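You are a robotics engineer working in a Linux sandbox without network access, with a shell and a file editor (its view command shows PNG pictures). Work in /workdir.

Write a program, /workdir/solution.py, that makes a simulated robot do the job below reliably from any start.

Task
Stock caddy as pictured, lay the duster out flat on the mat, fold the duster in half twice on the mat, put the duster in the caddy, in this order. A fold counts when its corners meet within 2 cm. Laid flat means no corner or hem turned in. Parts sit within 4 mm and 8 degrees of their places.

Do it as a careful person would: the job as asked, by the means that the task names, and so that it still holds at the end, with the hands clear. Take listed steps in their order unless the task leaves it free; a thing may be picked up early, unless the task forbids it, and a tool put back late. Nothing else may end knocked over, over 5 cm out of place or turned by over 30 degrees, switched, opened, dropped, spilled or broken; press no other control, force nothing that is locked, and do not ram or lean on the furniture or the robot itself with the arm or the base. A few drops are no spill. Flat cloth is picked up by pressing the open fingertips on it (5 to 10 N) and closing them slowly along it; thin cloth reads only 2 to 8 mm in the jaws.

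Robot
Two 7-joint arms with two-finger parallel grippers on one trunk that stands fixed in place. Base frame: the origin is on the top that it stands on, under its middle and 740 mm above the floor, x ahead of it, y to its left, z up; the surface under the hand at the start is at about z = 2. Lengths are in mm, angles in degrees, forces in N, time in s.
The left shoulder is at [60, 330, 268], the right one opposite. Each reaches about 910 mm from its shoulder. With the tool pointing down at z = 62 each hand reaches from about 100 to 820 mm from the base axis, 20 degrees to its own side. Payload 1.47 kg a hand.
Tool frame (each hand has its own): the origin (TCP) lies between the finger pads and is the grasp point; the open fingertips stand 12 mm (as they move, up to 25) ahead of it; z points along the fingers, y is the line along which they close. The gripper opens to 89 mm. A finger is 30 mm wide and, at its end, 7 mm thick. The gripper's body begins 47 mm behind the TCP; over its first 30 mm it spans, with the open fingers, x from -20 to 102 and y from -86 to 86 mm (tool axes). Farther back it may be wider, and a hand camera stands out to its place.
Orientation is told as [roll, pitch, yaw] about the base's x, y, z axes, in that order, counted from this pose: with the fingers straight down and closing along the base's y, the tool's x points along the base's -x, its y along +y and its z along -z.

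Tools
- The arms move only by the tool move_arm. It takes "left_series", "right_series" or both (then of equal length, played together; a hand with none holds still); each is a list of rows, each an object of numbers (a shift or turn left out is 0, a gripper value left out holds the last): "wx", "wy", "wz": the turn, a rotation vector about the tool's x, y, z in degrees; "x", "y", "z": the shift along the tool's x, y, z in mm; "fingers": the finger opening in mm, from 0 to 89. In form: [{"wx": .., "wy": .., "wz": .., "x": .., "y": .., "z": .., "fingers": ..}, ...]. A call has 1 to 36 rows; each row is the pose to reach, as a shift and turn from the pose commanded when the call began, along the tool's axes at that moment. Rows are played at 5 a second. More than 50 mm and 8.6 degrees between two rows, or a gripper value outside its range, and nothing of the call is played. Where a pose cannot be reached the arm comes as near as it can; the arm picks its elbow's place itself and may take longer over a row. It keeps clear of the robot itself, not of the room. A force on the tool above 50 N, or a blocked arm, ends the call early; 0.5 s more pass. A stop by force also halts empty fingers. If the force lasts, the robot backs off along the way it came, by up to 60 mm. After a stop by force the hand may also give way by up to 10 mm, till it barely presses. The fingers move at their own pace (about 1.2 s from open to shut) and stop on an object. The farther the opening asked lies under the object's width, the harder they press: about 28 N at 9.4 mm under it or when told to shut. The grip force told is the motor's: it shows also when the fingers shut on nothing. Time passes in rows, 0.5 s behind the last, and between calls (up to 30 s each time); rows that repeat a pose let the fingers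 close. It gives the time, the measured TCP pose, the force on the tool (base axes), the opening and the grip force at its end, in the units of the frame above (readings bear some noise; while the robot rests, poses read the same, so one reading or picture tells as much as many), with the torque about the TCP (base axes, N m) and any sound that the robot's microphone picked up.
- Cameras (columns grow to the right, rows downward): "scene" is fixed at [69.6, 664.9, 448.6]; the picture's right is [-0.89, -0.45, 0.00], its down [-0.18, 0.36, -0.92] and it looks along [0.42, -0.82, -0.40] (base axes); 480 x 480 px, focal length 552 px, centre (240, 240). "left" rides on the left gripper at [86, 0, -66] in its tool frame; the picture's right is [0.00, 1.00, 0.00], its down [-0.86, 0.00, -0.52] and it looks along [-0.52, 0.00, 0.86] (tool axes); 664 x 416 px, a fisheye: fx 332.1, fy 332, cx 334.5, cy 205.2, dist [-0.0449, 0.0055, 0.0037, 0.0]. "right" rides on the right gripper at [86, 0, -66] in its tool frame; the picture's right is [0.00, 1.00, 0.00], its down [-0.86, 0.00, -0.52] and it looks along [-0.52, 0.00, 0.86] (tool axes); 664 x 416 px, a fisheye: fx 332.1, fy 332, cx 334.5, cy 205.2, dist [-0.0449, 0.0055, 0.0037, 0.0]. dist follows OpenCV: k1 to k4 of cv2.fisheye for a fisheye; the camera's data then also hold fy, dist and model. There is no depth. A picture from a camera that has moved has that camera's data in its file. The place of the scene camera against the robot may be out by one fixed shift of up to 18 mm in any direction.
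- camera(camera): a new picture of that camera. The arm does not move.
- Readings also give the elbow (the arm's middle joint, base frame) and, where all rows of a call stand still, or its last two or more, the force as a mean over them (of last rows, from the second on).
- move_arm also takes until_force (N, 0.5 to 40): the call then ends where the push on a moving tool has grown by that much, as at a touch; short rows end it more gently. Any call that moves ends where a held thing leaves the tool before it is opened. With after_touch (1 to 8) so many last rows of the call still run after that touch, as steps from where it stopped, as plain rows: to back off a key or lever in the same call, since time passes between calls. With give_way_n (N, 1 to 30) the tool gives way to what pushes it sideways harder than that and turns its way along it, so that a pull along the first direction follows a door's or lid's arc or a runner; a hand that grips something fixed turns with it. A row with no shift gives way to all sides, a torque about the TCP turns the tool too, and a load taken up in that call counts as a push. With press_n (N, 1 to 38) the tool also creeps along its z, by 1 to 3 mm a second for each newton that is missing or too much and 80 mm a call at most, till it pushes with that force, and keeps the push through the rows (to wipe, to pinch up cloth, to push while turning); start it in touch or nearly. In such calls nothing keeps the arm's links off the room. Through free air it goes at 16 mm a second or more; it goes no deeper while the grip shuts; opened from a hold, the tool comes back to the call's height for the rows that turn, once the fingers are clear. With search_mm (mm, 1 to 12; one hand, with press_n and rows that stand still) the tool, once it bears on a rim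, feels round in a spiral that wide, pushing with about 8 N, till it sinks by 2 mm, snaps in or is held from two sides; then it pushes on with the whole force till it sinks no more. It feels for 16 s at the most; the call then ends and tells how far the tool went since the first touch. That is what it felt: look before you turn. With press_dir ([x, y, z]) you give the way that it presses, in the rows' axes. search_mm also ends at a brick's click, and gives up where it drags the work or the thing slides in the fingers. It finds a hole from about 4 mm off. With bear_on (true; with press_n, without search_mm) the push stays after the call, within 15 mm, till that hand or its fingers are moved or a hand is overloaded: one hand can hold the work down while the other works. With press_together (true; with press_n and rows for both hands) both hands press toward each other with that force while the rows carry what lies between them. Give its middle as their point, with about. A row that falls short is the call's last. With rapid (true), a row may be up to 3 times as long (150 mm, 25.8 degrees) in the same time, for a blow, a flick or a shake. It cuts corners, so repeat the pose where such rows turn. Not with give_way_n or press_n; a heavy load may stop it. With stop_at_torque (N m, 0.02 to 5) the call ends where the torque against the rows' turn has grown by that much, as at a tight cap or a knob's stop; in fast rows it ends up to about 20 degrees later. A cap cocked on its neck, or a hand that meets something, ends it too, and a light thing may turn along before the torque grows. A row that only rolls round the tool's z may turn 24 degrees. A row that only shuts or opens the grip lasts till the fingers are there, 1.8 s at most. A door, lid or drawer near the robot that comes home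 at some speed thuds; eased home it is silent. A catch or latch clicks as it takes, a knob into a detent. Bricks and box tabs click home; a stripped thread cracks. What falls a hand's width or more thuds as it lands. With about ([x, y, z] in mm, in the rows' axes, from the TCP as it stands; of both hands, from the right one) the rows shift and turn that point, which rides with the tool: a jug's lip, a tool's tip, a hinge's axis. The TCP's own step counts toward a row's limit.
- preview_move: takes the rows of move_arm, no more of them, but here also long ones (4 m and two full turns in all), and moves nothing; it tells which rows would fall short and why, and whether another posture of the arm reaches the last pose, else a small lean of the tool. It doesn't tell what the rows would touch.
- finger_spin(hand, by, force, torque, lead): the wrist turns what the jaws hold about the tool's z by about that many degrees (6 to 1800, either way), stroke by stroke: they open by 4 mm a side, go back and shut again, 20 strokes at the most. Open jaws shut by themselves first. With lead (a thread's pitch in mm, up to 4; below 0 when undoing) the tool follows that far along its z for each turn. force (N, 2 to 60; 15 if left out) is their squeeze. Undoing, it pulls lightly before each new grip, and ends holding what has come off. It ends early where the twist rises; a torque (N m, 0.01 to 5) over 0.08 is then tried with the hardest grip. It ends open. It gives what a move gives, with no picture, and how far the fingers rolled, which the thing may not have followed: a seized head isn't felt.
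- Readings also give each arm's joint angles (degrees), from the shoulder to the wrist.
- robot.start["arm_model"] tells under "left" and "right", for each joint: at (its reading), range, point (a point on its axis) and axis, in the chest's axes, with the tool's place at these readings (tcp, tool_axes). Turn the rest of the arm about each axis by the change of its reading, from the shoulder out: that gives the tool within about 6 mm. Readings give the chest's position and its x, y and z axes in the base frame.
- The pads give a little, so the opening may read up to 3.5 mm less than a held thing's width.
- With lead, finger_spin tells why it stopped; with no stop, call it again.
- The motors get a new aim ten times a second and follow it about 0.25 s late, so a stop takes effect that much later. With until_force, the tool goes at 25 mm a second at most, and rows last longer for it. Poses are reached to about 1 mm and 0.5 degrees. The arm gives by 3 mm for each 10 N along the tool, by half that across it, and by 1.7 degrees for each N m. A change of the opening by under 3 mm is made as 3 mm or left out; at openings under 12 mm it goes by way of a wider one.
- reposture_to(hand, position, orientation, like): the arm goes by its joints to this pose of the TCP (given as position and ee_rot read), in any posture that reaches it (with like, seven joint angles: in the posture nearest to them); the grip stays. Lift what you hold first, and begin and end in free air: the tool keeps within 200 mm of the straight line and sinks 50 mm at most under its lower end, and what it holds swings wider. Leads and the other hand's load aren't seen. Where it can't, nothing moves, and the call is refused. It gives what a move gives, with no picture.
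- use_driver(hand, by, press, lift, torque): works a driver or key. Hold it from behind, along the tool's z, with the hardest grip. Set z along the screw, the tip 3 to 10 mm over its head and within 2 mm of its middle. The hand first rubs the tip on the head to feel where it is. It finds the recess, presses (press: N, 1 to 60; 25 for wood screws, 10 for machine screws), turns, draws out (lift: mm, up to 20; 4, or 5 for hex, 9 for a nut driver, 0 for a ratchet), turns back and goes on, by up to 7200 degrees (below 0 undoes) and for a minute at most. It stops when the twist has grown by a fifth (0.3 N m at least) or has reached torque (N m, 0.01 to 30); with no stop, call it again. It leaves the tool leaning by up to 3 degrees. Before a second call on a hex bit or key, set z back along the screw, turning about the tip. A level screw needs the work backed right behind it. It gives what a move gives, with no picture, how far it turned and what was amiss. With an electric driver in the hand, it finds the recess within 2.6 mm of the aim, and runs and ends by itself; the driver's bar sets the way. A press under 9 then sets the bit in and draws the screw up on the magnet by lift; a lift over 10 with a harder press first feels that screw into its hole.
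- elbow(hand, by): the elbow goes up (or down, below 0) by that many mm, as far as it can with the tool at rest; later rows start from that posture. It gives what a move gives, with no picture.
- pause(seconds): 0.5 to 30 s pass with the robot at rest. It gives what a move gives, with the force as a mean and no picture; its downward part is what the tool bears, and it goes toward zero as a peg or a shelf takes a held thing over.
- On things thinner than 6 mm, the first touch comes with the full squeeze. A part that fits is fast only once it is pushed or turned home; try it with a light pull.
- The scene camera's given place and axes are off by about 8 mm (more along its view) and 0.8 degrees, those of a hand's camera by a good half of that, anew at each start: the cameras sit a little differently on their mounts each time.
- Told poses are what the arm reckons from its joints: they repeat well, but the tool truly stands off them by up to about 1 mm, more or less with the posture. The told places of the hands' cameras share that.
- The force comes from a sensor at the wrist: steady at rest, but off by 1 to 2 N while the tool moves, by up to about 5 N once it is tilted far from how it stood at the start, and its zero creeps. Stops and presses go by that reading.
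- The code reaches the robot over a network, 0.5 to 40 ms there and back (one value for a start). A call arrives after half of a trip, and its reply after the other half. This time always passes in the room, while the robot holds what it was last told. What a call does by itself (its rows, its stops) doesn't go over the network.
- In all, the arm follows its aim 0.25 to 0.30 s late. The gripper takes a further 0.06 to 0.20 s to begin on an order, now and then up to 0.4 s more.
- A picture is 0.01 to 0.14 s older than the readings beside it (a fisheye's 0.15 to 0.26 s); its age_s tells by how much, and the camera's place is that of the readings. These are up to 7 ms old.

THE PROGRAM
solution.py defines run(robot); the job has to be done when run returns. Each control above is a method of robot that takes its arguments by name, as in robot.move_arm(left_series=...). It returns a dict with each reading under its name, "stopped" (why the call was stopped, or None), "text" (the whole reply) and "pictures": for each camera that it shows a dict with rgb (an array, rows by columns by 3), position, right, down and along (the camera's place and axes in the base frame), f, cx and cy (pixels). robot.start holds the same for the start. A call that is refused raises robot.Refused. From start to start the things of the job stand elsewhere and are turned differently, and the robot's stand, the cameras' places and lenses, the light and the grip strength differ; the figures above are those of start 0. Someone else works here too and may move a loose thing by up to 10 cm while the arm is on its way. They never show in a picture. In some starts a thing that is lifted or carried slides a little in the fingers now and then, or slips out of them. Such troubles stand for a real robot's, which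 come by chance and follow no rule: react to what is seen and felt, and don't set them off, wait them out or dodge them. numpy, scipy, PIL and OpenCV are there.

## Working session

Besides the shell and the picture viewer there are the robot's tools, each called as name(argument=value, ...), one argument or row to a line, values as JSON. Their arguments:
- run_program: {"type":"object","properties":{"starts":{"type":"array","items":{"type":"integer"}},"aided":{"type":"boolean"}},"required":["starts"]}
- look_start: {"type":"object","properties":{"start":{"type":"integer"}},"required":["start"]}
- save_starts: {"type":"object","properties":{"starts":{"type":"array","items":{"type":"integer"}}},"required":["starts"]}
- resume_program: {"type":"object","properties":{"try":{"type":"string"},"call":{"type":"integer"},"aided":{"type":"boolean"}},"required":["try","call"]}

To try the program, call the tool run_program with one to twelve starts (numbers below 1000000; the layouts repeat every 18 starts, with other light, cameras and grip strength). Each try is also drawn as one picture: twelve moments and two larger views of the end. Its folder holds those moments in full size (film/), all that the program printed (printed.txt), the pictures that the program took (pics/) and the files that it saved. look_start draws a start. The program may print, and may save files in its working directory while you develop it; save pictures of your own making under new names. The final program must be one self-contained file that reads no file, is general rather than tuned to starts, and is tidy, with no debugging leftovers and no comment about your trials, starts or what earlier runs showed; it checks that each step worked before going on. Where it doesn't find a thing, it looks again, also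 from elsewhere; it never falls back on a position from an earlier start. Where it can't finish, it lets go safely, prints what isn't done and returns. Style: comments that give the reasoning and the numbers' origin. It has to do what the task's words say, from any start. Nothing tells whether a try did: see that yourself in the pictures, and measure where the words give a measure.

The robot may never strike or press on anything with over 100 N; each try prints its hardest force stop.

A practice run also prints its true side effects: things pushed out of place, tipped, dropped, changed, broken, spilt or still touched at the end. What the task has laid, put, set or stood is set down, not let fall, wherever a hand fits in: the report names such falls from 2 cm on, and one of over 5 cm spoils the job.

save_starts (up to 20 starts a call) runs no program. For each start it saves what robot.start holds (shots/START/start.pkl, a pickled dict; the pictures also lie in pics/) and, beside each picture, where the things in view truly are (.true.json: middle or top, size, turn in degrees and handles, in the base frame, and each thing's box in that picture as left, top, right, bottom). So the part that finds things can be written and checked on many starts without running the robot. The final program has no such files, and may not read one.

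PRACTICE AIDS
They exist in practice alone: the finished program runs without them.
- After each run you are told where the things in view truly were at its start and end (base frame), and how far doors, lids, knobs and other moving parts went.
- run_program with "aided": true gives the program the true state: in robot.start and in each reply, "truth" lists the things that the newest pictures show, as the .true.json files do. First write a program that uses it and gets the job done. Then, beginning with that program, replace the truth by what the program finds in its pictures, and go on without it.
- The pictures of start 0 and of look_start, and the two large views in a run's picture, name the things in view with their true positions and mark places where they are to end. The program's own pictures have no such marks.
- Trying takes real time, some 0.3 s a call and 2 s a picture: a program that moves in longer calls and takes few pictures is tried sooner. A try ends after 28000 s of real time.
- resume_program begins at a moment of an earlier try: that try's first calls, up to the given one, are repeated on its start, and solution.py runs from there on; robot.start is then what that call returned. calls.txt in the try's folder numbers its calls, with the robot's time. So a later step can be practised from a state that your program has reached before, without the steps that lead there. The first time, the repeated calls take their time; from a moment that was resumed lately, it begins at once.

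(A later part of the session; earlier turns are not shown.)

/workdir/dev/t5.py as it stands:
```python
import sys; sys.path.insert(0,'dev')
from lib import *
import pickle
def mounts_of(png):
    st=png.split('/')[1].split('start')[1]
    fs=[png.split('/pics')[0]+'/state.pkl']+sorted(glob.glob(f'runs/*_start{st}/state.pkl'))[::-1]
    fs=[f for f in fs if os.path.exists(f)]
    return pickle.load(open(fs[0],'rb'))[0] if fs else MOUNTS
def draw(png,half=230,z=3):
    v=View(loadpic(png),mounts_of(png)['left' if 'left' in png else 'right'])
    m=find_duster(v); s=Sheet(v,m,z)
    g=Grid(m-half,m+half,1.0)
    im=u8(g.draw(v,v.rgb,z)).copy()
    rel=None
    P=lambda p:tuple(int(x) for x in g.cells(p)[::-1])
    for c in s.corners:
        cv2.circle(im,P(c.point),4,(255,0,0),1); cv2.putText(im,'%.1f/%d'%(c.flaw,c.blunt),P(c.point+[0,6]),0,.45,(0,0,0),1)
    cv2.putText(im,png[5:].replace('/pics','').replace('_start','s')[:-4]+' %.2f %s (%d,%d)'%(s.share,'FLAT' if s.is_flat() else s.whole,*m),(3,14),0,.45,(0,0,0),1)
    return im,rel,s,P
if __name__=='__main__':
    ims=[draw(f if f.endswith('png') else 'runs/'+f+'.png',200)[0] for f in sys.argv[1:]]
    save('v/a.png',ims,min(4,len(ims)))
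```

```bash
cd /workdir && cat dev/p8_hands.py dev/q0_flat.py dev/q1_fold.py
```

```text
# ---------------------------------------------------------------------------------------------
# Handling the duster
# ---------------------------------------------------------------------------------------------

PINCH = 30.0        # the opening from which a pleat is pinched up beside a hem
PINCH_FORCE = 8.0   # within the 5 to 10 N advised
LIGHT_FORCE = 3.0   # enough for the fingertips to take the cloth along
INSET = 22.0        # this far inside a hem, both open fingertips stand on the cloth
SIDES = {"left": 1, "right": -1}
CLEAR_Z = 110.0     # an empty hand passes over the duster at this height
FIRM_PLEAT = 1.55   # a pleat reads 2 mm in the jaws; what reads less is a bare edge, and slips


def tips_at(point, z, yaw, lean=(0.0, 0.0)):
    """The pose that has the shut fingertips at height z over a point."""
    pose = Pose(at_height(point, z), yaw, lean)
    return pose.moved(-tip_reach(0) * pose.axes[:, 2])


def touching(point, yaw, lean=(0.0, 0.0)):
    """The pose that has the fingertips on the cloth; leaning, they stand on one end of their 30 mm edge."""
    pose = tips_at(point, CLOTH_Z, yaw, lean)
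    return pose.moved(15 * pose.axes[:, 0] * np.clip(10 * pose.axes[2, 0], -1, 1))


def closing_rows(opening, step):
    """Rows that shut the fingers slowly. The tiny shifts make them timed; plain ones would close at full speed."""
    openings = [*np.arange(opening - step, 11, -step), 6.0, 0.0, 0.0, 0.0]
    return [{"fingers": float(f), "z": 0.01 * k} for k, f in enumerate(openings)]


def middle_of(station):
    return np.mean([pose.position[:2] for pose in station.values()], axis=0)


class ClothHands:
    """The moves that all work on the duster is made of. A station is a pose for each hand that takes part."""

    def __init__(self, bench):
        self.bench, self.arms = bench, bench.arms

    def leeway(self, stations, opening=PINCH):
        """How far a series of stations stays from the arms' limits, the furniture and the other arm."""
        arms, margins = self.arms, []
        # A hand that holds the cloth can't unwind its wrist on the way.
        wound = {h: arms.unwound(h, pose).yaw - pose.yaw for h, pose in stations[0].items()}
        between = [{h: a[h].toward(b[h], share) for h in a} for a, b in zip(stations, stations[1:])
                   for share in np.linspace(0, 1, 2 + int(dist(middle_of(a), middle_of(b)) // 25))[1:-1]]
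        for station in stations + between:
            margins.append(arms.gap(**{h: station.get(h, self.bench.parking(h)) for h in HANDS}))
            for hand, pose in station.items():
                points = hand_points(pose, opening)
                margins += [arms.ease(hand, pose), self.bench.room(points), self.bench.caddy_room(points),
                            WRIST_RANGE - abs(pose.yaw + wound[hand] - arms.mid_yaw(hand, pose.position))]
            if min(margins) < 0:
                break
        return min(margins)

    def best(self, plans, opening=PINCH):
        """Of (merit, stations, plan), the plan of most merit that the arms have room for, or None.

        Checking the room takes time, so `stations` is a function that gives them. 20 mm of room is plenty.
        """
        most, chosen = -np.inf, None
        for merit, stations, plan in sorted(plans, key=lambda plan: -plan[0]):
            if merit > most and (room := self.leeway(stations(), opening)) > 0:
                if merit - max(20 - room, 0) / 10 > most:
                    most, chosen = merit - max(20 - room, 0) / 10, plan
        return chosen

    def viewpoint(self, hand, eye):
        """The pose for a view from `eye`, or from near it, that is clear of all else and needs least turning."""
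        options = []
        for aside in ((0, 0, 0), (70, 0, 0), (70, -70, 0), (70, 70, 0), (140, 0, 0), (140, -100, 0)):
            for yaw in range(0, 360, 15):
                # With this tilt what lies under the camera shows above the picture's middle, clear of the fingers.
                tilt = 23.0 + np.degrees(bearing(yaw) @ aside[:2] / eye[2])
                pose = self.arms.unwound(hand, camera_pose(eye + aside, yaw, tilt))
                options.append((abs(pose.yaw - self.arms.aim[hand].yaw) + 3 * np.linalg.norm(aside)
                                + 30 * max(30 - self.leeway([{hand: pose}], OPEN), 0), pose))
        return min(options, key=lambda option: option[0])[1]

    def look(self, middle, height=430.0, z=CLOTH_Z):
        """The duster, seen from straight above; where it isn't, the mat and the table beside it are tried."""
        places = [self.bench.mat.world(place) for place in ((0, 0), (0, 350), (-60, -300), (200, 400))]
        sheet = None
        for _ in range(3 + len(places)):
            hand = "left" if middle[1] > -260 and self.arms.radius("left", middle) > 260 else "right"
            self.bench.park(other(hand))
            self.bench.move(hand, self.viewpoint(hand, at_height(middle, height)), CLEAR_Z, fingers=OPEN)
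            view = self.bench.look(hand)
            found = find_duster(view)
            if found is not None:
                sheet = Sheet(view, found, z)
                if dist(sheet.middle, middle[:2]) < (100 if sheet.whole else 15):
                    break
                middle = sheet.middle
            elif places:
                middle, height = places.pop(0), 480.0
        if not sheet:
            raise Trouble("the duster was not found")
        pw(self.arms,'LOOK %.2f'%sheet.share)  #DBG
        log('   ',sheet.is_flat(),*sheet.dbg,np.array(sheet.box).round(),sheet.size.round(),[round(c.flaw,1) for c in sheet.corners if c.flaw<5])  #DBG
        return sheet

    def approach(self, station, opening, holding):
        """Bring the hands down until their fingertips touch the cloth; gives the torques felt before that."""
        arms = self.arms
        if not holding:
            for hand in set(HANDS) - set(station):
                self.bench.park(hand)
            # Each hand may stand where the other has to go; then one clears out first.
            if len(station) == 2 and max(arms.gap(**{h: station[h].at_z(CLEAR_Z)}) for h in HANDS) < 60:
                self.bench.park("left")
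        for hand in sorted(station, key=lambda h: -arms.gap(**{h: station[h]})):
            self.bench.move(hand, station[hand].at_z(CLEAR_Z), CLEAR_Z, fingers=opening)
            arms.square_up(hand)
        arms.go_both({h: [pose.moved(UP * 45)] for h, pose in station.items()})
        arms.call("pause", seconds=0.5)
        idle = {h: arms.torque(h) for h in station}
        for hand, pose in station.items():
            arms.follow({hand: [pose.moved(UP * -8)]}, step=5.0, until_force=2.5)
        return idle

    def pinch(self, station, opening=PINCH, holding=()):
        """Press the open fingertips on the cloth and close them along it; gives the hands that stayed empty."""
        arms = self.arms
        self.level(self.approach(station, opening, holding), opening)
        arms.press(dict.fromkeys(station, closing_rows(opening, 3.0)), PINCH_FORCE)
        o=[arms.opening(h) for h in station]  #DBG
        # Friction under the fingertips can stall them short of the pleat; they shut once the push is off.
        arms.follow({h: [arms.aim[h].moved(UP * z) for z in (2, 4, 5, 5, 5)] for h in station}, fingers=0)
        pw(arms,'pinched %s'%o)  #DBG
        return [hand for hand in station if not self.holds(hand, FIRM_PLEAT)]

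    def level(self, idle, opening):
        """Tilt the pressing hands till both fingertips bear.

        A third of a degree lifts one of them off; across a step between layers it takes several degrees.
        """
        arms = self.arms
        tilts, steps, turned = (dict.fromkeys(idle, value) for value in (0.0, 0.0, False))
        L=[]  #DBG
        for _ in range(6):
            arms.press({h: [{"wx": tilt}] * 3 for h, tilt in tilts.items()}, PINCH_FORCE)
            for h in idle:
                # The load's lever, as a share of the way from the middle to a fingertip.
                uneven = (arms.torque(h) - idle[h]) @ arms.aim[h].axes[:, 0] * 1000 / PINCH_FORCE / (opening / 2 + 3)
                L.append('%s%.1f'%(h[0],uneven))  #DBG
                tilts[h] = 0.0
                if abs(uneven) > 0.5:
                    turned[h] |= uneven * steps[h] < 0
                    size = np.clip(abs(steps[h]) * (0.5 if turned[h] else 2.0), 0.35, 2.0)
                    tilts[h] = steps[h] = float(size * np.sign(uneven))
            if not any(tilts.values()):
                break
        log('  level',*L)  #DBG

    def holds(self, hand, least=0.9):
        return self.arms.opening(hand) > least

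    def carry(self, stations, step=28.0):
        self.arms.go_both({h: [station[h] for station in stations] for h in stations[0]}, step=step)
        if not all(self.holds(hand) for hand in stations[0]):
            raise Trouble("the duster slipped out")

    def rise(self, hands):
        self.arms.go_both({h: [self.arms.aim[h].at_z(max(CLEAR_Z, self.arms.aim[h].position[2]))] for h in hands})

    def release(self, hands, opening=40.0):
        """Open the fingers lightly pressed on the cloth, which spreads the pleat out again."""
        self.arms.press(dict.fromkeys(hands, [{"fingers": f} for f in (0.0, 0.0, opening)]), LIGHT_FORCE)
        pw(self.arms,'released')  #DBG
        self.rise(hands)

    def tauten(self, most):
        """Draw the hands apart, by `most` at most, until the cloth between them is just taut; gives by how much."""
        arms = self.arms
        before = arms.aim["left"].position - arms.aim["right"].position
        along, gained = at_height(unit(before[:2]), 0.0), 0.0
        arms.call("pause", seconds=0.5)
        slack = (arms.force("right") - arms.force("left")) @ along / 2
        for _ in range(4):
            arms.follow({h: [arms.aim[h].moved(side * (most - gained) / 2 * along)] for h, side in SIDES.items()},
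                        step=4.0, until_force=2.0)
            stopped = arms.stopped
            arms.call("pause", seconds=0.5)
            gained = (arms.aim["left"].position - arms.aim["right"].position - before) @ along
            tension = (arms.force("right") - arms.force("left")) @ along / 2 - slack
            log('  taut %.0f + %.0f of %.0f tension %.1f (%.1f)'%(before@along,gained,most,tension,slack),bool(stopped))  #DBG
            # The sensor errs by as much while the tool moves, so only a pull that lasts at rest counts.
            if tension > 0.6 or not stopped:
                break
        # The two arms give by 0.3 mm for each newton.
        return gained - 2.0 - 0.6 * tension

    def set_down(self):
        """After a mishap: lay down whatever still hangs from a hand, and let go of it there."""
        arms = self.arms
        for hand in HANDS:
            now = arms.aim[hand]
            if arms.opening(hand) < 20 and self.holds(hand) and now.position[2] > 60:
                ends = [tips_at(now.position[:2] + reach * bearing(way), 15.0, now.yaw)
                        for reach in (0.8 * now.position[2], 0.4 * now.position[2], 0.0) for way in range(0, 360, 30)]
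                if not self.holds(other(hand)) or arms.opening(other(hand)) > 20:
                    self.bench.park(other(hand))
                arms.follow({hand: [next((end for end in ends if self.leeway([{hand: end}]) > 15), ends[-1])]})
        arms.set_fingers(HANDS, 40.0)
        self.rise(HANDS)

    def slide(self, start, end):
        """Press the shut fingertips on the cloth and draw it over the table, from one station to another."""
        arms = self.arms
        self.approach(start, 0.0, ())
        arms.press({h: [{"z": 0.0}] * 2 for h in start}, LIGHT_FORCE)
        shifts = {h: end[h].position - start[h].position for h in start}
        count = min(int(max(map(np.linalg.norm, shifts.values())) // 12) + 1, 35)
        shares = [*np.arange(1, count + 1) / count, 1.0]
        arms.press({h: arms.rows(h, [arms.aim[h].moved(shifts[h] * share) for share in shares]) for h in start},
                   LIGHT_FORCE)
        pw(arms,'slid %s %s'%(arms.stopped,[arms.force(h) for h in start]))  #DBG
        self.rise(start)


# ---------------------------------------------------------------------------------------------
# Laying the duster flat on the mat
# ---------------------------------------------------------------------------------------------

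class Flattener(Opener):
    """Takes the last ridges out of the open duster and draws it onto the mat."""

    def place(self):
        """Where its middle is to lie: near the mat's, but with its corner clear of the right arm's column."""
        corner = self.bench.mat.world((-SIDE / 2, -SIDE / 2))
        return self.bench.mat.world(np.full(2, np.clip(110 - self.arms.radius("right", corner), 8, 25)))

    def on_mat(self, sheet):
        return (np.abs(self.bench.mat.local(sheet.outline)) < MAT_SIZE / 2 - 3).all()

    def stretch_plans(self, sheet, way):
        """Ways to press on the corners of the far hem (way 1) or the near one (-1) and draw them out and apart."""
        head, tail = (sheet.quad[[0, 1]], sheet.quad[[3, 2]])[::way]
        # A corner may have no more than its flap free, so the fingertips stand at its very edge.
        points = [sheet.inside(corner + 14 * unit(far - corner), 7.0) for corner, far in (head, head[::-1])]
        # On the way the hem is turned square to the mat, by as much as so short a pull allows.
        angle = heading(tail[1] - tail[0])
        angle += np.clip(self.bench.mat.angle + 90 - angle, -7, 7)
        forward, line = way * bearing(angle - 90), points[1] - points[0]

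        def stations(twists, drag, lean):
            start = Pair(np.mean(points, axis=0), heading(line), np.linalg.norm(line), 0, twists)
            # The fingers end 8 mm farther apart than the hem lets them, slipping on it, so that it is taut.
            end = start._replace(middle=tail.mean(0) + (SIDE - 7 + drag) * forward, span=SIDE - 28 + 10)
            turned = {h: twist + start.heading - angle for h, twist in twists.items()}
            return [pair.touching(lean_toward(forward, lean)) for pair in (start, end._replace(heading=angle, twists=turned))]

        for twists, drag, lean in product(twist_choices(), (30, 20, 10), (0, 15)):
            plan = partial(stations, twists, drag, lean)
            yield drag / 10 - lean / 20, plan, plan

    def stretch(self, sheet, way):
        """Gives where the duster then lies, or None if the hands have no room for it."""
        plan = self.best(self.stretch_plans(sheet, way), 0.0)
        log('STRETCH',way,plan and [{h[0]:p.position[:2].astype(int).tolist() for h,p in st.items()} for st in plan()])  #DBG
        if not plan:
            return None
        self.slide(*plan())
        return middle_of(plan()[1]) - (way * SIDE / 2, 0)

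    def draw_plans(self, sheet):
        """Ways to draw the flat duster toward its place. Drawn from straight ahead of its middle, it doesn't turn."""
        def room(shift):
            return self.bench.room(at_height(sheet.outline[::20] + shift, 0.0))

        whole = self.place() - sheet.middle
        least = min(room(0), room(whole), 3) - 3
        for shift in whole * list(product((1, 0.6, 0), (1, 0.6, 0.3, 0))):
            # The way along x counts double: there is more room for it before the duster is beside an arm.
            gain = np.abs(shift) @ (2, 1) / (np.abs(whole) @ (2, 1))
            if gain < 0.15 or min(room(share * shift) for share in np.linspace(0, 1, 9)) < least:
                continue
            ahead = shift / np.abs(Frame(0, 0, sheet.box.angle).local(shift)).max()
            for lead, hand, yaw, lean in product((120, 95, 70), HANDS, range(0, 360, 60), (0, 20)):
                start = touching(sheet.middle + lead * ahead, yaw, lean_toward(self.arms.base["right"] - self.place(), lean))
                start = self.arms.unwound(hand, start)
                stations = [{hand: start}, {hand: start.moved(at_height(shift, 0.0))}]
                merit = 2 * gain + lead / 30 - lean / 60 - abs(start.yaw - self.arms.aim[hand].yaw) / 600
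                yield merit, stations.copy, stations

    def draw(self, sheet):
        stations = self.best(self.draw_plans(sheet), 0.0)
        if not stations:
            raise Trouble("no hand can draw the duster onto the mat")
        log('DRAW',[{h[0]:p.position[:2].astype(int).tolist() for h,p in st.items()} for st in stations])  #DBG
        self.slide(*stations)
        return sheet.middle + middle_of(stations[1]) - middle_of(stations[0])

    def lay_flat(self, middle):
        """Work on the duster till it shows flat on the mat; gives that sight of it."""
        untried = [1, -1]  # the hems not stretched since it was last laid or drawn
        for _ in range(14):
            sheet = self.look(middle)
            flat, middle = sheet.is_flat(), None
            if flat and self.on_mat(sheet):
                return sheet
            askew = abs(sheet.box.angle - self.bench.mat.angle) > 5
            try:
                # Stretching takes out ridges, which cost up to a quarter of its area, but nothing turned in.
                while middle is None and untried and (askew if flat else sheet.share > 1.02 - 0.12 * len(untried)):
                    middle = self.stretch(sheet, untried.pop(0))
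                if middle is None and flat:
                    middle, untried = self.draw(sheet), [1, -1]
                elif middle is None:
                    middle = self.open_further(sheet)
                    untried = [-int(self.tail[0]), int(self.tail[0])]
            except Trouble as why:
                print(f"Trying again: {why}")
                log('TROUBLE',why)  #DBG
                self.set_down()
                middle = sheet.middle
        raise Trouble("the duster would not lie flat on the mat")


# ---------------------------------------------------------------------------------------------
# Folding the duster and putting it away
# ---------------------------------------------------------------------------------------------

HALF = SIDE / 2
FOLD_PINCH = 46.0   # from this opening the pleat rises within about 11 mm of the middle between the fingers
PACK_INSET = 45.0   # the doubled cloth is pinched this far from its hems, where it lies thin and even
PACK_Z = 8.0        # the height of the folded duster's outline
# How the fingertips lay down a half that hangs 129 mm below them: (way to go, height over the floor).
# Forward they go a little faster than down, which keeps it taut.
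FOLD_PATH = ((165.0, 150.0), (135.0, 120.0), (25.0, 24.0))


class Folder(Flattener):
    """Folds the duster by lifting it along a middle line: its halves then hang corner to corner."""

    def first_fold_plans(self, sheet):
        mat = self.bench.mat
        right, left = (sheet.quad[[0, 1]] + sheet.quad[[3, 2]]) / 2
        back = lean_toward(-bearing(mat.angle), TRAIL_LEAN)

        def stations(twists, end, lean):
            pair = Pair((left + right) / 2, heading(left - right), dist(left, right) - 36, 0, twists)
            laid = pair._replace(middle=mat.world((end, mat.local(pair.middle)[1])), heading=mat.angle + 90)
            return [pair.touching(), pair.at(150.0), *(laid.at(MAT_Z + z, -left_to_go * bearing(mat.angle), lean * back)
                                                       for left_to_go, z in (*FOLD_PATH, (0, 9)))]

        for twists, end, lean in product(twist_choices(), range(60, 151, 15), (1, 0)):
            plan = partial(stations, twists, end, lean)
            yield lean - end / 100, plan, plan

    def fold_once(self, sheet):
        """Fold the near half onto the far one; gives the sight of the result."""
        plan = self.best(self.first_fold_plans(sheet), FOLD_PINCH)
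        if not plan:
            raise Trouble("there is no room to fold the duster")
        stations = plan()
        log('FOLD1',[{h[0]:(p.position.astype(int).tolist(),int(p.yaw)) for h,p in st.items()} for st in (stations[0],stations[-1])])  #DBG
        if self.pinch(stations[0], FOLD_PINCH):
            raise Trouble("the fingers came up empty")
        self.carry(stations[1:3], step=18.0)
        self.arms.call("pause", seconds=1.0)
        pw(self.arms,'hanging')  #DBG
        self.carry(stations[3:], step=18.0)
        self.arms.set_fingers(HANDS, 22.0)
        self.rise(HANDS)
        return self.look(middle_of(stations[-1]) - (HALF / 2 - 10, 0), 330.0, PACK_Z)

    def pack_stations(self, grip, middle, floor, way, half_turn, lean):
        """How the right hand lays the twice folded duster that hangs from it, along y and about a middle."""
        yaw = wrap(self.bench.mat.angle, grip.yaw, 180.0) + half_turn
        forward = way * bearing(self.bench.mat.angle + 90)
        # The first fold lies away from the robot, unless the hand has turned round.
        to_fold = bearing(self.bench.mat.angle + half_turn)
        end = middle + (HALF / 2 - 9) * forward - (HALF / 2 - PACK_INSET) * to_fold
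        return [{"right": tips_at(end - left_to_go * forward, floor + z, yaw, lean_toward(-forward, lean))}
                for left_to_go, z in ((163, 186), *FOLD_PATH[1:], (0, 13))]

    def second_fold_plans(self, point, angle):
        def stations(yaw, way, middle):
            grip = self.arms.unwound("right", touching(point, yaw))
            return [{"right": grip}, {"right": grip.at_z(185.0)}, *self.pack_stations(grip, middle, MAT_Z, way, 0, 0)]

        for yaw, way, x, y in product((angle, angle + 180), (-1, 1), (0, 40, 80), (0, 40)):
            plan = partial(stations, yaw, way, self.bench.mat.world((x, y)))
            yield (yaw != angle) - way - (x + y) / 100, plan, plan

    def fold_again(self, sheet):
        """Fold the left half onto the right one; gives the sight of the result and the pose that takes its fold."""
        arms = self.arms
        point = sheet.box.world((PACK_INSET - sheet.size[0] / 2, 0.0))
        plan = self.best(self.second_fold_plans(point, sheet.box.angle), FOLD_PINCH)
        if not plan:
            raise Trouble("there is no room to fold the duster")
        stations = plan()
        log('FOLD2',[{h[0]:(p.position.astype(int).tolist(),int(p.yaw)) for h,p in st.items()} for st in (stations[0],stations[-1])])  #DBG
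        if self.pinch(stations[0], FOLD_PINCH + 2):
            raise Trouble("the fingers came up empty")
        self.carry(stations[1:3], step=18.0)
        arms.call("pause", seconds=1.0)
        pw(arms,'hanging')  #DBG
        self.carry(stations[3:], step=18.0)
        end, forward = stations[-1]["right"], unit(middle_of(stations[-1]) - middle_of(stations[2]))
        # Bent back over the pack before it is let go, the pleat stays upright, as a handle.
        bent = Pose(end.position + at_height(3 * forward, -4.0), end.yaw, lean_toward(forward, 35.0))
        arms.go("right", bent, step=10.0)
        arms.set_fingers(["right"], 30.0)
        arms.go("right", bent.moved(-40 * bent.axes[:, 2]), end.at_z(130.0))
        return self.look(end.position[:2] - HALF / 2 * forward, 330.0, PACK_Z), end.moved(-3 * UP)

    def stow_plans(self, handle):
        tray = self.bench.caddy.world(TRAY_MIDDLE)

        def stations(way, half_turn, lean, x, ahead):
            laying = self.pack_stations(handle, tray + (x, way * ahead), CADDY_FLOOR, way, half_turn, lean)
            # On the way it hangs above the tallest item.
            over = tips_at(tray, 265.0, laying[0]["right"].yaw)
            return [{"right": pose} for pose in (handle, handle.at_z(290.0), over)] + laying

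        for way, half_turn, lean, x, ahead in product((-1, 1), (0, 180, -180), (0, 15, 30), (-8, 0, 8), (10, 22)):
            plan = partial(stations, way, half_turn, lean, x, ahead)
            flipped = (way < 0) == bool(half_turn)
            yield -flipped - abs(half_turn) / 400 - lean / 60 - abs(x) / 40 - ahead / 60, plan, plan

    def stow(self, handle):
        """Take the folded duster by its fold and lay it in the caddy's tray; gives the sight of it there."""
        arms = self.arms
        self.bench.park("left")
        self.bench.relocate_caddy()
        plan = self.best(self.stow_plans(handle), 25.0)
        if not plan:
            raise Trouble("there is no room to lay the duster in the caddy")
        stations = plan()
        log('STOW',[{h[0]:(p.position.astype(int).tolist(),int(p.yaw),p.lean.round()) for h,p in st.items()} for st in (stations[0],stations[3],stations[-1])])  #DBG
        self.bench.move("right", handle.at_z(CLEAR_Z), CLEAR_Z, fingers=45.0)
        arms.square_up("right")
        arms.go("right", handle, step=20.0)
        self.shut(["right"], 45.0)
        pw(arms,'regripped')  #DBG
        self.carry(stations[1:2], step=15.0)
        self.carry(stations[2:4], step=22.0)
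        arms.call("pause", seconds=1.0)
        pw(arms,'hanging')  #DBG
        self.carry(stations[4:], step=18.0)
        arms.set_fingers(["right"], 25.0)
        end = arms.aim["right"]
        arms.go("right", end.moved(-40 * end.axes[:, 2]), end.at_z(190.0))
        return self.look(self.bench.caddy.world(TRAY_MIDDLE), 330.0, PACK_Z + 4)

    def shut(self, hands, opening):
        self.arms.call("move_arm", **{h + "_series": closing_rows(opening, 6.0) for h in hands})
```

```bash
cd /workdir && cat dev/p9_lay.py dev/p5_bench.py dev/d2.py dev/dbg.py dev/mk.sh; cat dev/t9.py
```

```text
# ---------------------------------------------------------------------------------------------
# Opening the duster
# ---------------------------------------------------------------------------------------------

TRAIL_LEAN = 20.0   # the fingers point back along cloth that they draw, so it isn't kinked at their tips
HEM_SPAN = SIDE - 2 * INSET
FLAP = 13.0         # a hem pinched at the inset hangs this far out of the jaws
HANG_Z = 335.0      # held beside two corners, the cloth hangs 245 mm down; held anyhow, up to this much

# A place to pinch, the corner of the outline that it lies in if there is a clean one, and what it promises.
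Hold = namedtuple("Hold", "point tip corner merit")


class Pair(namedtuple("Pair", "middle heading span splay twists")):
    """Two hands on one line of the cloth, which runs with that heading from the right hand to the left one.

    They lean apart by `splay` to make room for their wrists; `twists` are their yaws less the heading.
    """

    def hands(self, lean):
        along = bearing(self.heading)
        return {h: (self.middle + side * self.span / 2 * along, self.heading + self.twists[h],
                    np.add(lean, lean_toward(-side * along, self.splay))) for h, side in SIDES.items()}

    def touching(self, lean=(0.0, 0.0)):
        return {h: touching(*place) for h, place in self.hands(lean).items()}

    def at(self, z, shift=(0.0, 0.0), lean=(0.0, 0.0)):
        return {h: tips_at(point + shift, z, yaw, tilt) for h, (point, yaw, tilt) in self.hands(lean).items()}

    def lifted(self):
        """The pair as it is carried: with some slack, and less the 15 mm a side that splayed fingers stand inward."""
        return self._replace(span=0.95 * (self.span - 30 * (self.splay > 0)))


def twist_choices():
    """A hand pinches the same pleat with its camera on either side."""
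    return [dict(zip(HANDS, halves)) for halves in product((0.0, 180.0), repeat=2)]


class Opener(ClothHands):
    """Opens the heap.

    Hung taut from two places and drawn down over the table, the cloth shows its own corners at the tail end.
    Hung from two of those, it lies open.
    """

    tail = None  # the direction in which the part that hung lowest was laid

    def take(self, station, inward):
        """Pinch the cloth up; a hand that stays empty tries again, wider and farther inside."""
        empty = self.pinch(station)
        if empty:
            self.release(empty)
            again = {h: station[h].moved(at_height(8 * unit(inward - station[h].position[:2]), 0.0)) for h in empty}
            self.pinch(again, PINCH + 14, holding=set(station) - set(empty))
        if not all(self.holds(hand, FIRM_PLEAT) for hand in station):
            raise Trouble("the fingers came up empty")

    def holds_on(self, sheet):
        corners = [corner for corner in sheet.corners if corner.flaw < 3.0]
        places = [(corner.point, corner) for corner in corners]
        places += [(tip, None) for tip in sheet.tips() if all(dist(tip, corner.point) > 30 for corner in corners)]
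        for tip, corner in places:
            merit = 0.8 * min(3.5 - corner.flaw, 2.5) if corner else 0.0
            if self.tail is not None:
                way = sheet.outline @ self.tail
                merit += 2.0 * (tip @ self.tail - way.min()) / np.ptp(way)
            yield Hold(sheet.inside(tip, INSET), tip, corner, merit)

    def trail_plans(self, sheet):
        """Ways to hang the duster from one hand and draw it away from the robot, beside the leaflet."""
        back = lean_toward((-1, 0), TRAIL_LEAN)

        def stations(hand, grip, quarter, far, lane):
            yaw = wrap(180 + quarter, self.arms.mid_yaw(hand, np.array([350, lane])))
            return [{hand: pose} for pose in (
                grip, grip.at_z(150), tips_at((180, lane), 375, yaw, back), tips_at((190, lane), 330, yaw, back),
                tips_at((far - 70, lane), 35, yaw, back / 2), tips_at((far, lane), 8, yaw))]

        for hold in self.holds_on(sheet):
            # In a heap no corner looks clean; what sticks out farthest is most likely one.
            merit = dist(hold.tip, sheet.middle) / 20 + hold.merit / 4 + hold.point[0] / 80
            inward = heading(sheet.middle - hold.point)
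            for hand, quarter, lean, far, aside in product(HANDS, (0, 180), (0, 14, -14), (560, 510), (0, 50)):
                grip = touching(hold.point, inward + quarter, lean_toward(bearing(inward), lean))
                lane = max(self.bench.mat.y + self.bench.leaflet[1] + 60, 70) + aside
                plan = partial(stations, hand, self.arms.unwound(hand, grip), quarter, far, lane)
                yield merit + far / 100 - aside / 100 - abs(lean) / 20, plan, plan

    def trail(self, sheet):
        plan = self.best(self.trail_plans(sheet))
        if not plan:
            raise Trouble("no hand can get at the duster")
        stations = plan()
        log('TRAIL',[{h:(p.position.astype(int).tolist(),int(p.yaw)) for h,p in st.items()} for st in (stations[0],stations[-1])])  #DBG
        self.take(stations[0], sheet.middle)
        self.tail = None
        self.carry(stations[1:3])
        self.arms.call("pause", seconds=0.5)
        pw(self.arms,'hanging')  #DBG
        self.carry(stations[3:])
        self.release(stations[0])
        self.tail = np.array([-1.0, 0.0])
        return middle_of(stations[-1]) + 110 * self.tail

    def lift_stations(self, pair):
        """From the pinch up to where the duster hangs free, across the robot's front."""
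        turn_by = wrap(90 - pair.heading)
        pair = pair._replace(heading=90 - turn_by)
        return [pair.touching(), pair.lifted().at(130.0), *(
            pair.lifted()._replace(heading=pair.heading + share * turn_by).at(
                130 + share * (HANG_Z - 130), share * (np.array([340.0, 20.0]) - pair.middle))
            for share in (1 / 3, 2 / 3, 1))]

    def pair_merit(self, sheet, first, second):
        """How likely two holds are the ends of a hem that has the cloth on its left."""
        span, outward = dist(first.point, second.point), -leftward(unit(second.point - first.point))
        # What lies right of the line ends up as a flap; where it reaches far, the line is likely a diagonal.
        flap = sheet.share_beyond(first.point + INSET * outward, outward)
        across = np.interp(((sheet.outline - first.point) @ outward).max(), (40, 65), (0, 1))
        too_long = max(dist(first.tip, second.tip) - SIDE - 4, span - HEM_SPAN - 18, 0)
        if span < 88 or flap > 0.35 * sheet.share:
            return None
        return first.merit + second.merit + min(span, HEM_SPAN) / 60 - min(too_long / 8, 4) - 12 * flap - 2 * across

    def pair_plans(self, sheet):
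        """Ways to take the duster in both hands, with the direction along x in which it is then laid."""
        for first, second in permutations(self.holds_on(sheet), 2):
            merit, line = self.pair_merit(sheet, first, second), second.point - first.point
            if merit is None:
                continue
            # A pleat runs along the hem where that shows, and else along the line.
            slants = [wrap(heading(hem) - heading(line)) if hem is not None and hem @ unit(line) > 0.7 else 0.0
                      for hem in (first.corner and first.corner.ahead, second.corner and -second.corner.behind)]
            for way, halves, splay in product((1, -1), twist_choices(), (0, 8, 16, 24)):
                twists = {h: halves[h] + slant for h, slant in zip(("right", "left")[::way], slants)}
                pair = Pair(first.point + line / 2, heading(way * line), np.linalg.norm(line), splay, twists)
                turn_by = abs(wrap(90 - pair.heading))
                if turn_by < 125:
                    # A camera between the hands leaves fewer ways to lay the cloth down.
                    cramped = 0.3 * ((halves["left"] == 0) + (halves["right"] != 0))
                    yield merit - splay / 16 - turn_by / 200 - cramped, partial(self.lift_stations, pair), (pair, way)

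    def lay_plans(self, pair, way):
        """Ways to draw the hanging duster down over the table, near the mat and with room for its tail."""
        back, ahead = lean_toward((-way, 0), TRAIL_LEAN), lean_toward((way, 0), 15.0)

        def stations(pair, travel, lean):
            # It comes down as fast as the hands go forward, and is then drawn on for what way is left.
            drop = min(travel - 25, 250 if abs(pair.span - HEM_SPAN) < 20 else 305)
            path = ((-travel, HANG_Z, lean * back), (5 - travel, drop, lean * back),
                    (drop - travel - 24, FLAP + 16, lean * back), (0, FLAP + 12, ahead),
                    # Dragged on, the flap would be turned in; so the hands come down backward, which turns it out.
                    (0, FLAP + 4, ahead), (-FLAP, 9, 0 * ahead))
            return [pair.at(z, (way * x, 0), tilt) for x, z, tilt in path]

        ends = range(460, 560, 30) if way > 0 else range(200, 330, 30)
        for end, y, travel, lean, splay in product(ends, self.bench.mat.y + np.arange(20, 480, 35), (340, 310, 285),
                                                   (1, 0), {0, 16, pair.splay}):
            # The tail needs room, and so does the stretching of the hem afterward.
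            area = [(end + way * x, y + side * (pair.span / 2 + wider), 0.0)
                    for x, wider in ((25 - travel, 0), (75, 45 * (way > 0))) for side in (-1, 1)]
            if self.bench.room(np.array(area)) > 0:
                plan = partial(stations, pair._replace(middle=np.array([end, y]), splay=splay), travel, lean)
                astray = dist((end - way * 115, y), self.bench.mat[:2])
                yield travel / 70 + lean / 3 - splay / 12 - astray / 150, plan, plan

    def lay(self, pair, way, sheet):
        stations = self.lift_stations(pair)
        log('PAIR way %d span %.0f splay %d'%(way,pair.span,pair.splay),{h:(p.position[:2].astype(int).tolist(),int(p.yaw),near(self.arms,p.position)) for h,p in stations[0].items()})  #DBG
        self.take(stations[0], sheet.middle)
        self.tail = None
        self.carry(stations[1:])
        span = pair.lifted().span
        span += self.tauten(340.0 - span)
        pw(self.arms,'hanging')  #DBG
        # Now that the line is taut, the pleats run along it.
        twists = {h: 180.0 * np.round(twist / 180) for h, twist in pair.twists.items()}
        plan = self.best(self.lay_plans(Pair(None, 90.0, span, pair.splay, twists), way))
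        if not plan:
            raise Trouble("there is no room to lay the duster down")
        stations = plan()
        log('  lay',[{h[0]:p.position.astype(int).tolist() for h,p in st.items()} for st in (stations[0],stations[-1])])  #DBG
        self.carry(stations[:1])
        self.arms.call("pause", seconds=0.7)
        self.carry(stations[1:4])
        self.carry(stations[4:], step=6.0)
        self.release(HANDS)
        self.tail = np.array([-way, 0.0])
        return middle_of(stations[-1]) + 100 * self.tail

    def open_further(self, sheet):
        """One step toward an open duster; gives about where it then lies. A heap is too small for two hands."""
        plan = self.best(self.pair_plans(sheet)) if self.tail is not None or sheet.share > 0.3 else None
        return self.lay(*plan, sheet) if plan else self.trail(sheet)


# ---------------------------------------------------------------------------------------------
# The workbench: looking round, and keeping clear of what stands there
# ---------------------------------------------------------------------------------------------

# The leaflet stands behind the mat and the wall behind that; figures in the mat's frame, measured
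# in pictures, with 8 mm to spare.
LEAFLET_FOOT, LEAFLET_LEAN, LEAFLET_TOP, LEAFLET_WIDTH = 192.0, 0.5, 270.0, 436.0
WALL = 390.0
MAST_RADIUS, ARM_RADIUS = 85.0, 100.0  # with the distance that the robot keeps from itself
NEAREST, FARTHEST = 185.0, 700.0       # the reach from an arm's base with the fingers down
TRAVEL_Z = 300.0                       # a TCP this high has the whole hand above the leaflet


def hand_points(pose, opening):
    """Points on the outside of a hand: fingers, linkage, body, camera and wrist."""
    tip, half = tip_reach(opening), opening / 2
    slabs = [((-15, 0, 15), half, tip), ((-15, 0, 15), half + 8, tip), ((-15, 0, 15), half + 14, tip - 18),
             ((-18, 0, 18), half + 28, tip - 38), ((-20, 20), half + 42, -47), ((-42, 42), 55, -77),
             ((70, 102), 25, -47), ((115,), 25, -90), ((-45, 45), 35, -200)]
    local = np.array([[x, side * y, z] for xs, y, z in slabs for x in xs for side in (-1, 1)])
    return pose.position + local @ pose.axes.T


def room_from(points, item, foot, axis):
    """How far points are from an item, taken as a cylinder."""
    along = (points - foot) @ axis
    aside = np.linalg.norm(points - foot - along[:, None] * axis, axis=1) - item.width / 2
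    return float(np.max([aside, along - item.height, -along], axis=0).min())


def find_leaflet(view, mat):
    """Between which y of the mat's frame the leaflet stands, by the two green caddies in its lower row."""
    z, y = np.meshgrid(np.arange(0.0, 140.0, 2.0), np.arange(-400.0, 350.0, 2.0), indexing="ij")
    face = at_height(mat.world(np.stack([LEAFLET_FOOT + 8 + LEAFLET_LEAN * z, y], -1)), z)
    places = sorted(y[patch].mean() for patch in patches(view.sample(caddy_mask(view), face) > 0.5, 700))
    if len(places) != 2 or abs(places[1] - places[0] - 200) > 30:
        return -LEAFLET_WIDTH / 2 - 60, LEAFLET_WIDTH / 2 + 10  # anywhere behind the mat
    middle = places[1] - 102.0
    return middle - LEAFLET_WIDTH / 2, middle + LEAFLET_WIDTH / 2


class Bench:
    """What the robot knows of its workbench, and its means of looking at it."""

    def __init__(self, robot):
        self.arms = Arms(robot)
        self.mounts = {h: np.zeros(6) for h in HANDS}
        self.mat = self.caddy = self.leaflet = None

    def look(self, *hands):
        """New views. A picture is up to 0.26 s older than its pose, so the arms come to rest first."""
        self.arms.call("pause", seconds=0.5)
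        views = [View(self.arms.robot.camera(camera=h)["pictures"][h], self.mounts[h], self.arms.opening(h))
                 for h in hands]
        return views[0] if len(views) == 1 else views

    def room(self, points):
        """How far points are from the wall, the leaflet, the mast and the arms' columns."""
        x, y = self.mat.local(points).T
        z = points[:, 2]
        leaflet = np.max([0.9 * (LEAFLET_FOOT + LEAFLET_LEAN * z - x), z - LEAFLET_TOP,
                          self.leaflet[0] - y, y - self.leaflet[1]], axis=0)
        columns = [np.linalg.norm(points[:, :2] - base, axis=1) - ARM_RADIUS for base in self.arms.base.values()]
        return float(np.min([WALL - x, leaflet, np.linalg.norm(points[:, :2], axis=1) - MAST_RADIUS, *columns]))

    def caddy_room(self, points):
        """How far points are from the stocked caddy: from its walls, and from its row of items."""
        def outside(middle, size):
            return (np.abs(self.caddy.local(points) - middle) - np.divide(size, 2)).max(1)

        z = points[:, 2]
        walls = np.max([outside(CADDY_MIDDLE, CADDY_SIZE), -outside(TRAY_MIDDLE, TRAY_SIZE), z - CADDY_TOP], axis=0)
        items = np.maximum(outside((0, 0), (44, 215)), z - CADDY_FLOOR - max(item.height for item in ITEMS))
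        return float(min(walls.min(), items.min()))

    def transit_height(self, hand, goal, least=160.0):
        """The lowest height from which the hand's way to a goal passes the leaflet."""
        now, goal = self.arms.aim[hand], self.arms.unwound(hand, goal)
        for height in np.arange(least, TRAVEL_Z + 30, 20.0):
            way = [now.toward(goal, share).at_z(height) for share in np.linspace(0, 1, 15)]
            room = [self.room(hand_points(pose, OPEN)) for pose in way]
            if min(room) >= min(20.0, room[0], room[-1]):
                return height
        return TRAVEL_Z + 30

    def travel(self, hand, goal, height, **options):
        """Up to a height, across, and down to the goal; the way across bends round the arm's base."""
        arms = self.arms
        for last_try in (False, True):
            now = arms.aim[hand]
            start, end = (arms.drawn_in(hand, pose.at_z(max(height, pose.position[2])))
                          for pose in (now, arms.unwound(hand, goal)))
            half = start.toward(end, 0.5)
            short = min(280.0, max(arms.radius(hand, pose.position) for pose in (start, end))) - arms.radius(hand, half.position)
            half = half.moved(at_height(max(short, 0.0) * unit(half.position[:2] - arms.base[hand]), 0.0))
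            # At full stretch the hand first rises as straight as it can, and comes down the same way.
            up, down = (arms.drawn_in(hand, low.at_z((low.position[2] + high.position[2]) / 2))
                        for low, high in ((now, start), (goal, end)))
            if arms.follow({hand: [up, start, half, end, down, goal]}, **options):
                return
            if arms.stopped or last_try:
                raise Trouble(f"the {hand} hand did not arrive: {arms.stopped or 'out of reach'}")
            show(arms,hand,'SHORT of %s'%(goal,))  #DBG
            arms.square_up(hand, tolerance=5.0)

    def move(self, hand, goal, least=160.0, **options):
        self.travel(hand, goal, self.transit_height(hand, goal, least), **options)

    def parking(self, hand):
        """A pose out of the other hand's way."""
        side = 1 if hand == "left" else -1
        return Pose([360.0, 480.0 * side, TRAVEL_Z + 30], 150.0 * side)

    def park(self, hand):
        goal = self.parking(hand)
        if dist(self.arms.aim[hand].position, goal.position) > 10:
            self.travel(hand, goal._replace(yaw=self.arms.aim[hand].yaw) if self.arms.wrist(
                hand, goal.position, self.arms.aim[hand].yaw) < 140 else goal, 200.0)

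    def relocate_caddy(self):
        """Find the caddy again by its outline, from above; it may have been moved, but hardly turned round."""
        for yaw, aside in ((-270, (0, 0)), (-180, (40, 100)), (-90, (40, -100))):
            eye = at_height(self.caddy.world(np.add(CADDY_MIDDLE, aside)), 400.0)
            goal = camera_pose(eye, yaw, 15.0)
            outward = unit(goal.position[:2] - self.arms.base["right"])
            goal = goal.moved(at_height(outward * max(260 - self.arms.radius("right", goal.position), 0), 0.0))
            self.move("right", goal, TRAVEL_Z)
            view = self.look("right")
            caddy = caddy_by_outline(view, self.caddy)
            log('relocate',caddy and np.array(caddy)-self.caddy)  #DBG
            if caddy:
                self.caddy = caddy
                return view
        raise Trouble("the caddy was not found again")

    def survey(self):
        """Find the mat and the caddy and calibrate both cameras; gives the left camera's views."""
        arms = self.arms
        arms.go_both({h: [arms.aim[h].at_z(max(arms.aim[h].position[2], TRAVEL_Z + 30))] for h in HANDS}, fingers=OPEN)
        mat = caddy = None
        for place, yaw in (((380, -310, 520), -90), ((380, -400, 500), -100), ((420, -220, 520), -120)):
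            arms.go_both({"left": [camera_pose((400, 150, 480), 90)], "right": [camera_pose(place, yaw)]})
            left, right = ([view] for view in self.look(*HANDS))
            mat, caddy = mat or find_mat(right[0]), caddy or find_caddy(right[0])
            if mat and caddy:
                break
        else:
            raise Trouble("the mat and the caddy were not found")
        # Different yaws, heights and tilts separate the mount's six figures from one another.
        for yaw, tilt, height, aside in ((180, 20, 300, (60, 230)), (270, 8, 360, (20, 330)), (270, 25, 250, (0, 200))):
            holes = at_height(caddy.world((0, 0)), height - 30)
            over_holes = camera_pose(holes + at_height(bearing(-yaw) * (tilt - CAMERA_TILT) * 3, 0.0), -yaw, tilt)
            arms.go_both({"left": [camera_pose(at_height(mat.world(aside), height + 50), yaw, tilt)],
                          "right": [over_holes]})
            for views, view in zip((left, right), self.look(*HANDS)):
                views.append(view)
        self.mat, self.caddy = calibrate(self.mounts["right"], mat, right, caddy, right[1:])
        calibrate(self.mounts["left"], self.mat, left, self.caddy)  # by the mat alone
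        self.leaflet = find_leaflet(right[0], self.mat)
        return left


def drive(robot):
    b=Bench(robot); a=b.arms
    views=b.survey(); log('t',b.arms.reading['t'],b.mat,b.caddy,b.leaflet)
    pickle.dump((b.mounts,tuple(b.mat),tuple(b.caddy)),open('state.pkl','wb'))
    mid=find_duster(views[0])
    Stocker(b,views).stock()
    log('STOCKED',a.reading['t']); f=Folder(b)
    s=f.lay_flat(np.array(mid,float)); log('FLAT',a.reading['t'])
    s=f.fold_once(s); log('FOLDED1',a.reading['t'],s.size)
    s,handle=f.fold_again(s); log('FOLDED2',a.reading['t'],s.size)
    s=f.stow(handle); log('STOWED',a.reading['t'],s.size,b.caddy.local(s.box[:2])-TRAY_MIDDLE)
    for h in HANDS: b.park(h)
import json, time, pickle
T0=time.time()
def log(*a):
    with open('log.txt','a') as f: print('[%4.0f]'%(time.time()-T0),*a,file=f)
def truth(arms,n):
    r=None
    for t in arms.reading.get('truth',[]):
        if t['name']==n: r=t
    return r
def show(arms,h,tag=''):
    L=arms.reading; log(tag,'t=%.1f'%L['t'],h,L[h+'_position'],L[h+'_ee_rot'],'F',L[h+'_force'],'open',L[h+'_opening'],L[h+'_finger_force'],'q',[int(v) for v in L[h+'_joint angles']],arms.stopped or '')
def dus(arms,tag=''):
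    d=truth(arms,'duster')
    if d: log(tag,'t=%.0f'%arms.reading['t'],'own',[[int(v) for v in c] for c in d['own_corners']],'open',d['lies_open'],'top',d['top_z'],{k:v for k,v in d.items() if k not in('name','own_corners','corners','lies_open','top_z','box','centre')} or '')
np.set_printoptions(precision=2,suppress=True,linewidth=250,legacy='1.25')
def resumed(robot,start):
    if 'arm_model' not in robot.start:
        robot.start['arm_model']={'left':{'point':[[60,330,0]]},'right':{'point':[[60,-330,0]]}}
    b=Bench(robot); m,mat,caddy=STATES[start]
    for h in HANDS: b.mounts[h][:]=m[h]
    b.leaflet=(-240,212); b.mat=Frame(*mat); b.caddy=Frame(*caddy)
    return b
def own(arms): return np.array(truth(arms,'duster')['own_corners'])
def pw(a,tag):
    d=truth(a,'duster')
    if not d: return log(tag,'t %.0f'%a.reading['t'],'open',a.opening('left'),a.opening('right'))
    o=own(a); log(tag,'t %.0f'%a.reading['t'],str(o.astype(int).tolist()).replace(' ',''),'AB %.0f DC %.0f AD %.0f BC %.0f AC %.0f BD %.0f'%tuple(dist(o[i],o[j]) for i,j in ((0,3),(1,2),(0,1),(3,2),(0,2),(3,1))),'top %d'%d['top_z'],d['lies_open'],'open',a.opening('left'),a.opening('right'))
def logitem(arms,item,s):
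    t=truth(arms,item.name)
    if s.score>0.3 and t:
        e=(s.foot+s.axis*item.height/2-t['centre'])[:2]
        if s.score<0.5 or s.axis[2]<.5 or np.abs(e).max()>2.5: log('  see',item.name,'%.2f'%s.score,e.round(1),'LYING' if s.axis[2]<.5 else '')
    elif s.score>0.3: log('  see',item.name,'%.2f'%s.score,s.foot.round(),'LYING' if s.axis[2]<.5 else '')
def run(robot):
    import traceback
    try: drive(robot)
    except Exception: log('CRASH',traceback.format_exc()[-900:])
def near(a,p):
    if not truth(a,'duster'): return ''
    d=np.linalg.norm(own(a)[:,:2]-p[:2],axis=1); return ' '.join('%s%d'%('ADCB'[k],d[k]) for k in np.argsort(d) if d[k]<60)
#!/bin/sh
# development build: all parts, the logging helpers and a driver
cd /workdir; python3 dev/states.py > /tmp/states.py; cat dev/p[0-9]_*.py dev/q[0-9]_*.py dev/dbg.py /tmp/states.py "$@" > solution.py 2>/dev/null; python3 -m py_compile solution.py && date
# maps of the duster looks after stocking, one row a run
import sys; sys.path.insert(0,'dev')
from t5 import *
N=int(os.environ.get('N',6)); SC=float(os.environ.get('SC',0.72)); ims=[]
for R in sys.argv[1:]:
    row=[]
    for f in sorted(glob.glob(R+'/pics/*.png'))[::-1]:
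        if 'scene' in f or len(row)>=N: continue
        c=json.load(open(f[:-4]+'.json'))
        if c['along'][2]>-0.93: break
        try: row.append(draw(f,200)[0])
        except Exception: pass
    row=row[::-1]; ims+=row+[np.zeros((400,400,3),np.uint8)]*(N-len(row))
save('v/a.png',[cv2.resize(i,None,fx=SC,fy=SC,interpolation=cv2.INTER_AREA) for i in ims],N)
```

```bash
cd /workdir && N=4 SC=1.0 python3 dev/t9.py runs/054_start2 runs/054_start4 runs/054_start9 && ls runs/054_start2 runs/054_start2/film | head -40
```

```text
runs/054_start2:
calls.txt
film
film.png
log.txt
pics
printed.txt
solution.py
state.pkl

runs/054_start2/film:
00_0s.png
01_27s.png
02_64s.png
03_91s.png
04_118s.png
05_176s.png
06_227s.png
07_323s.png
08_409s.png
09_513s.png
10_707s.png
11_772s.png
```

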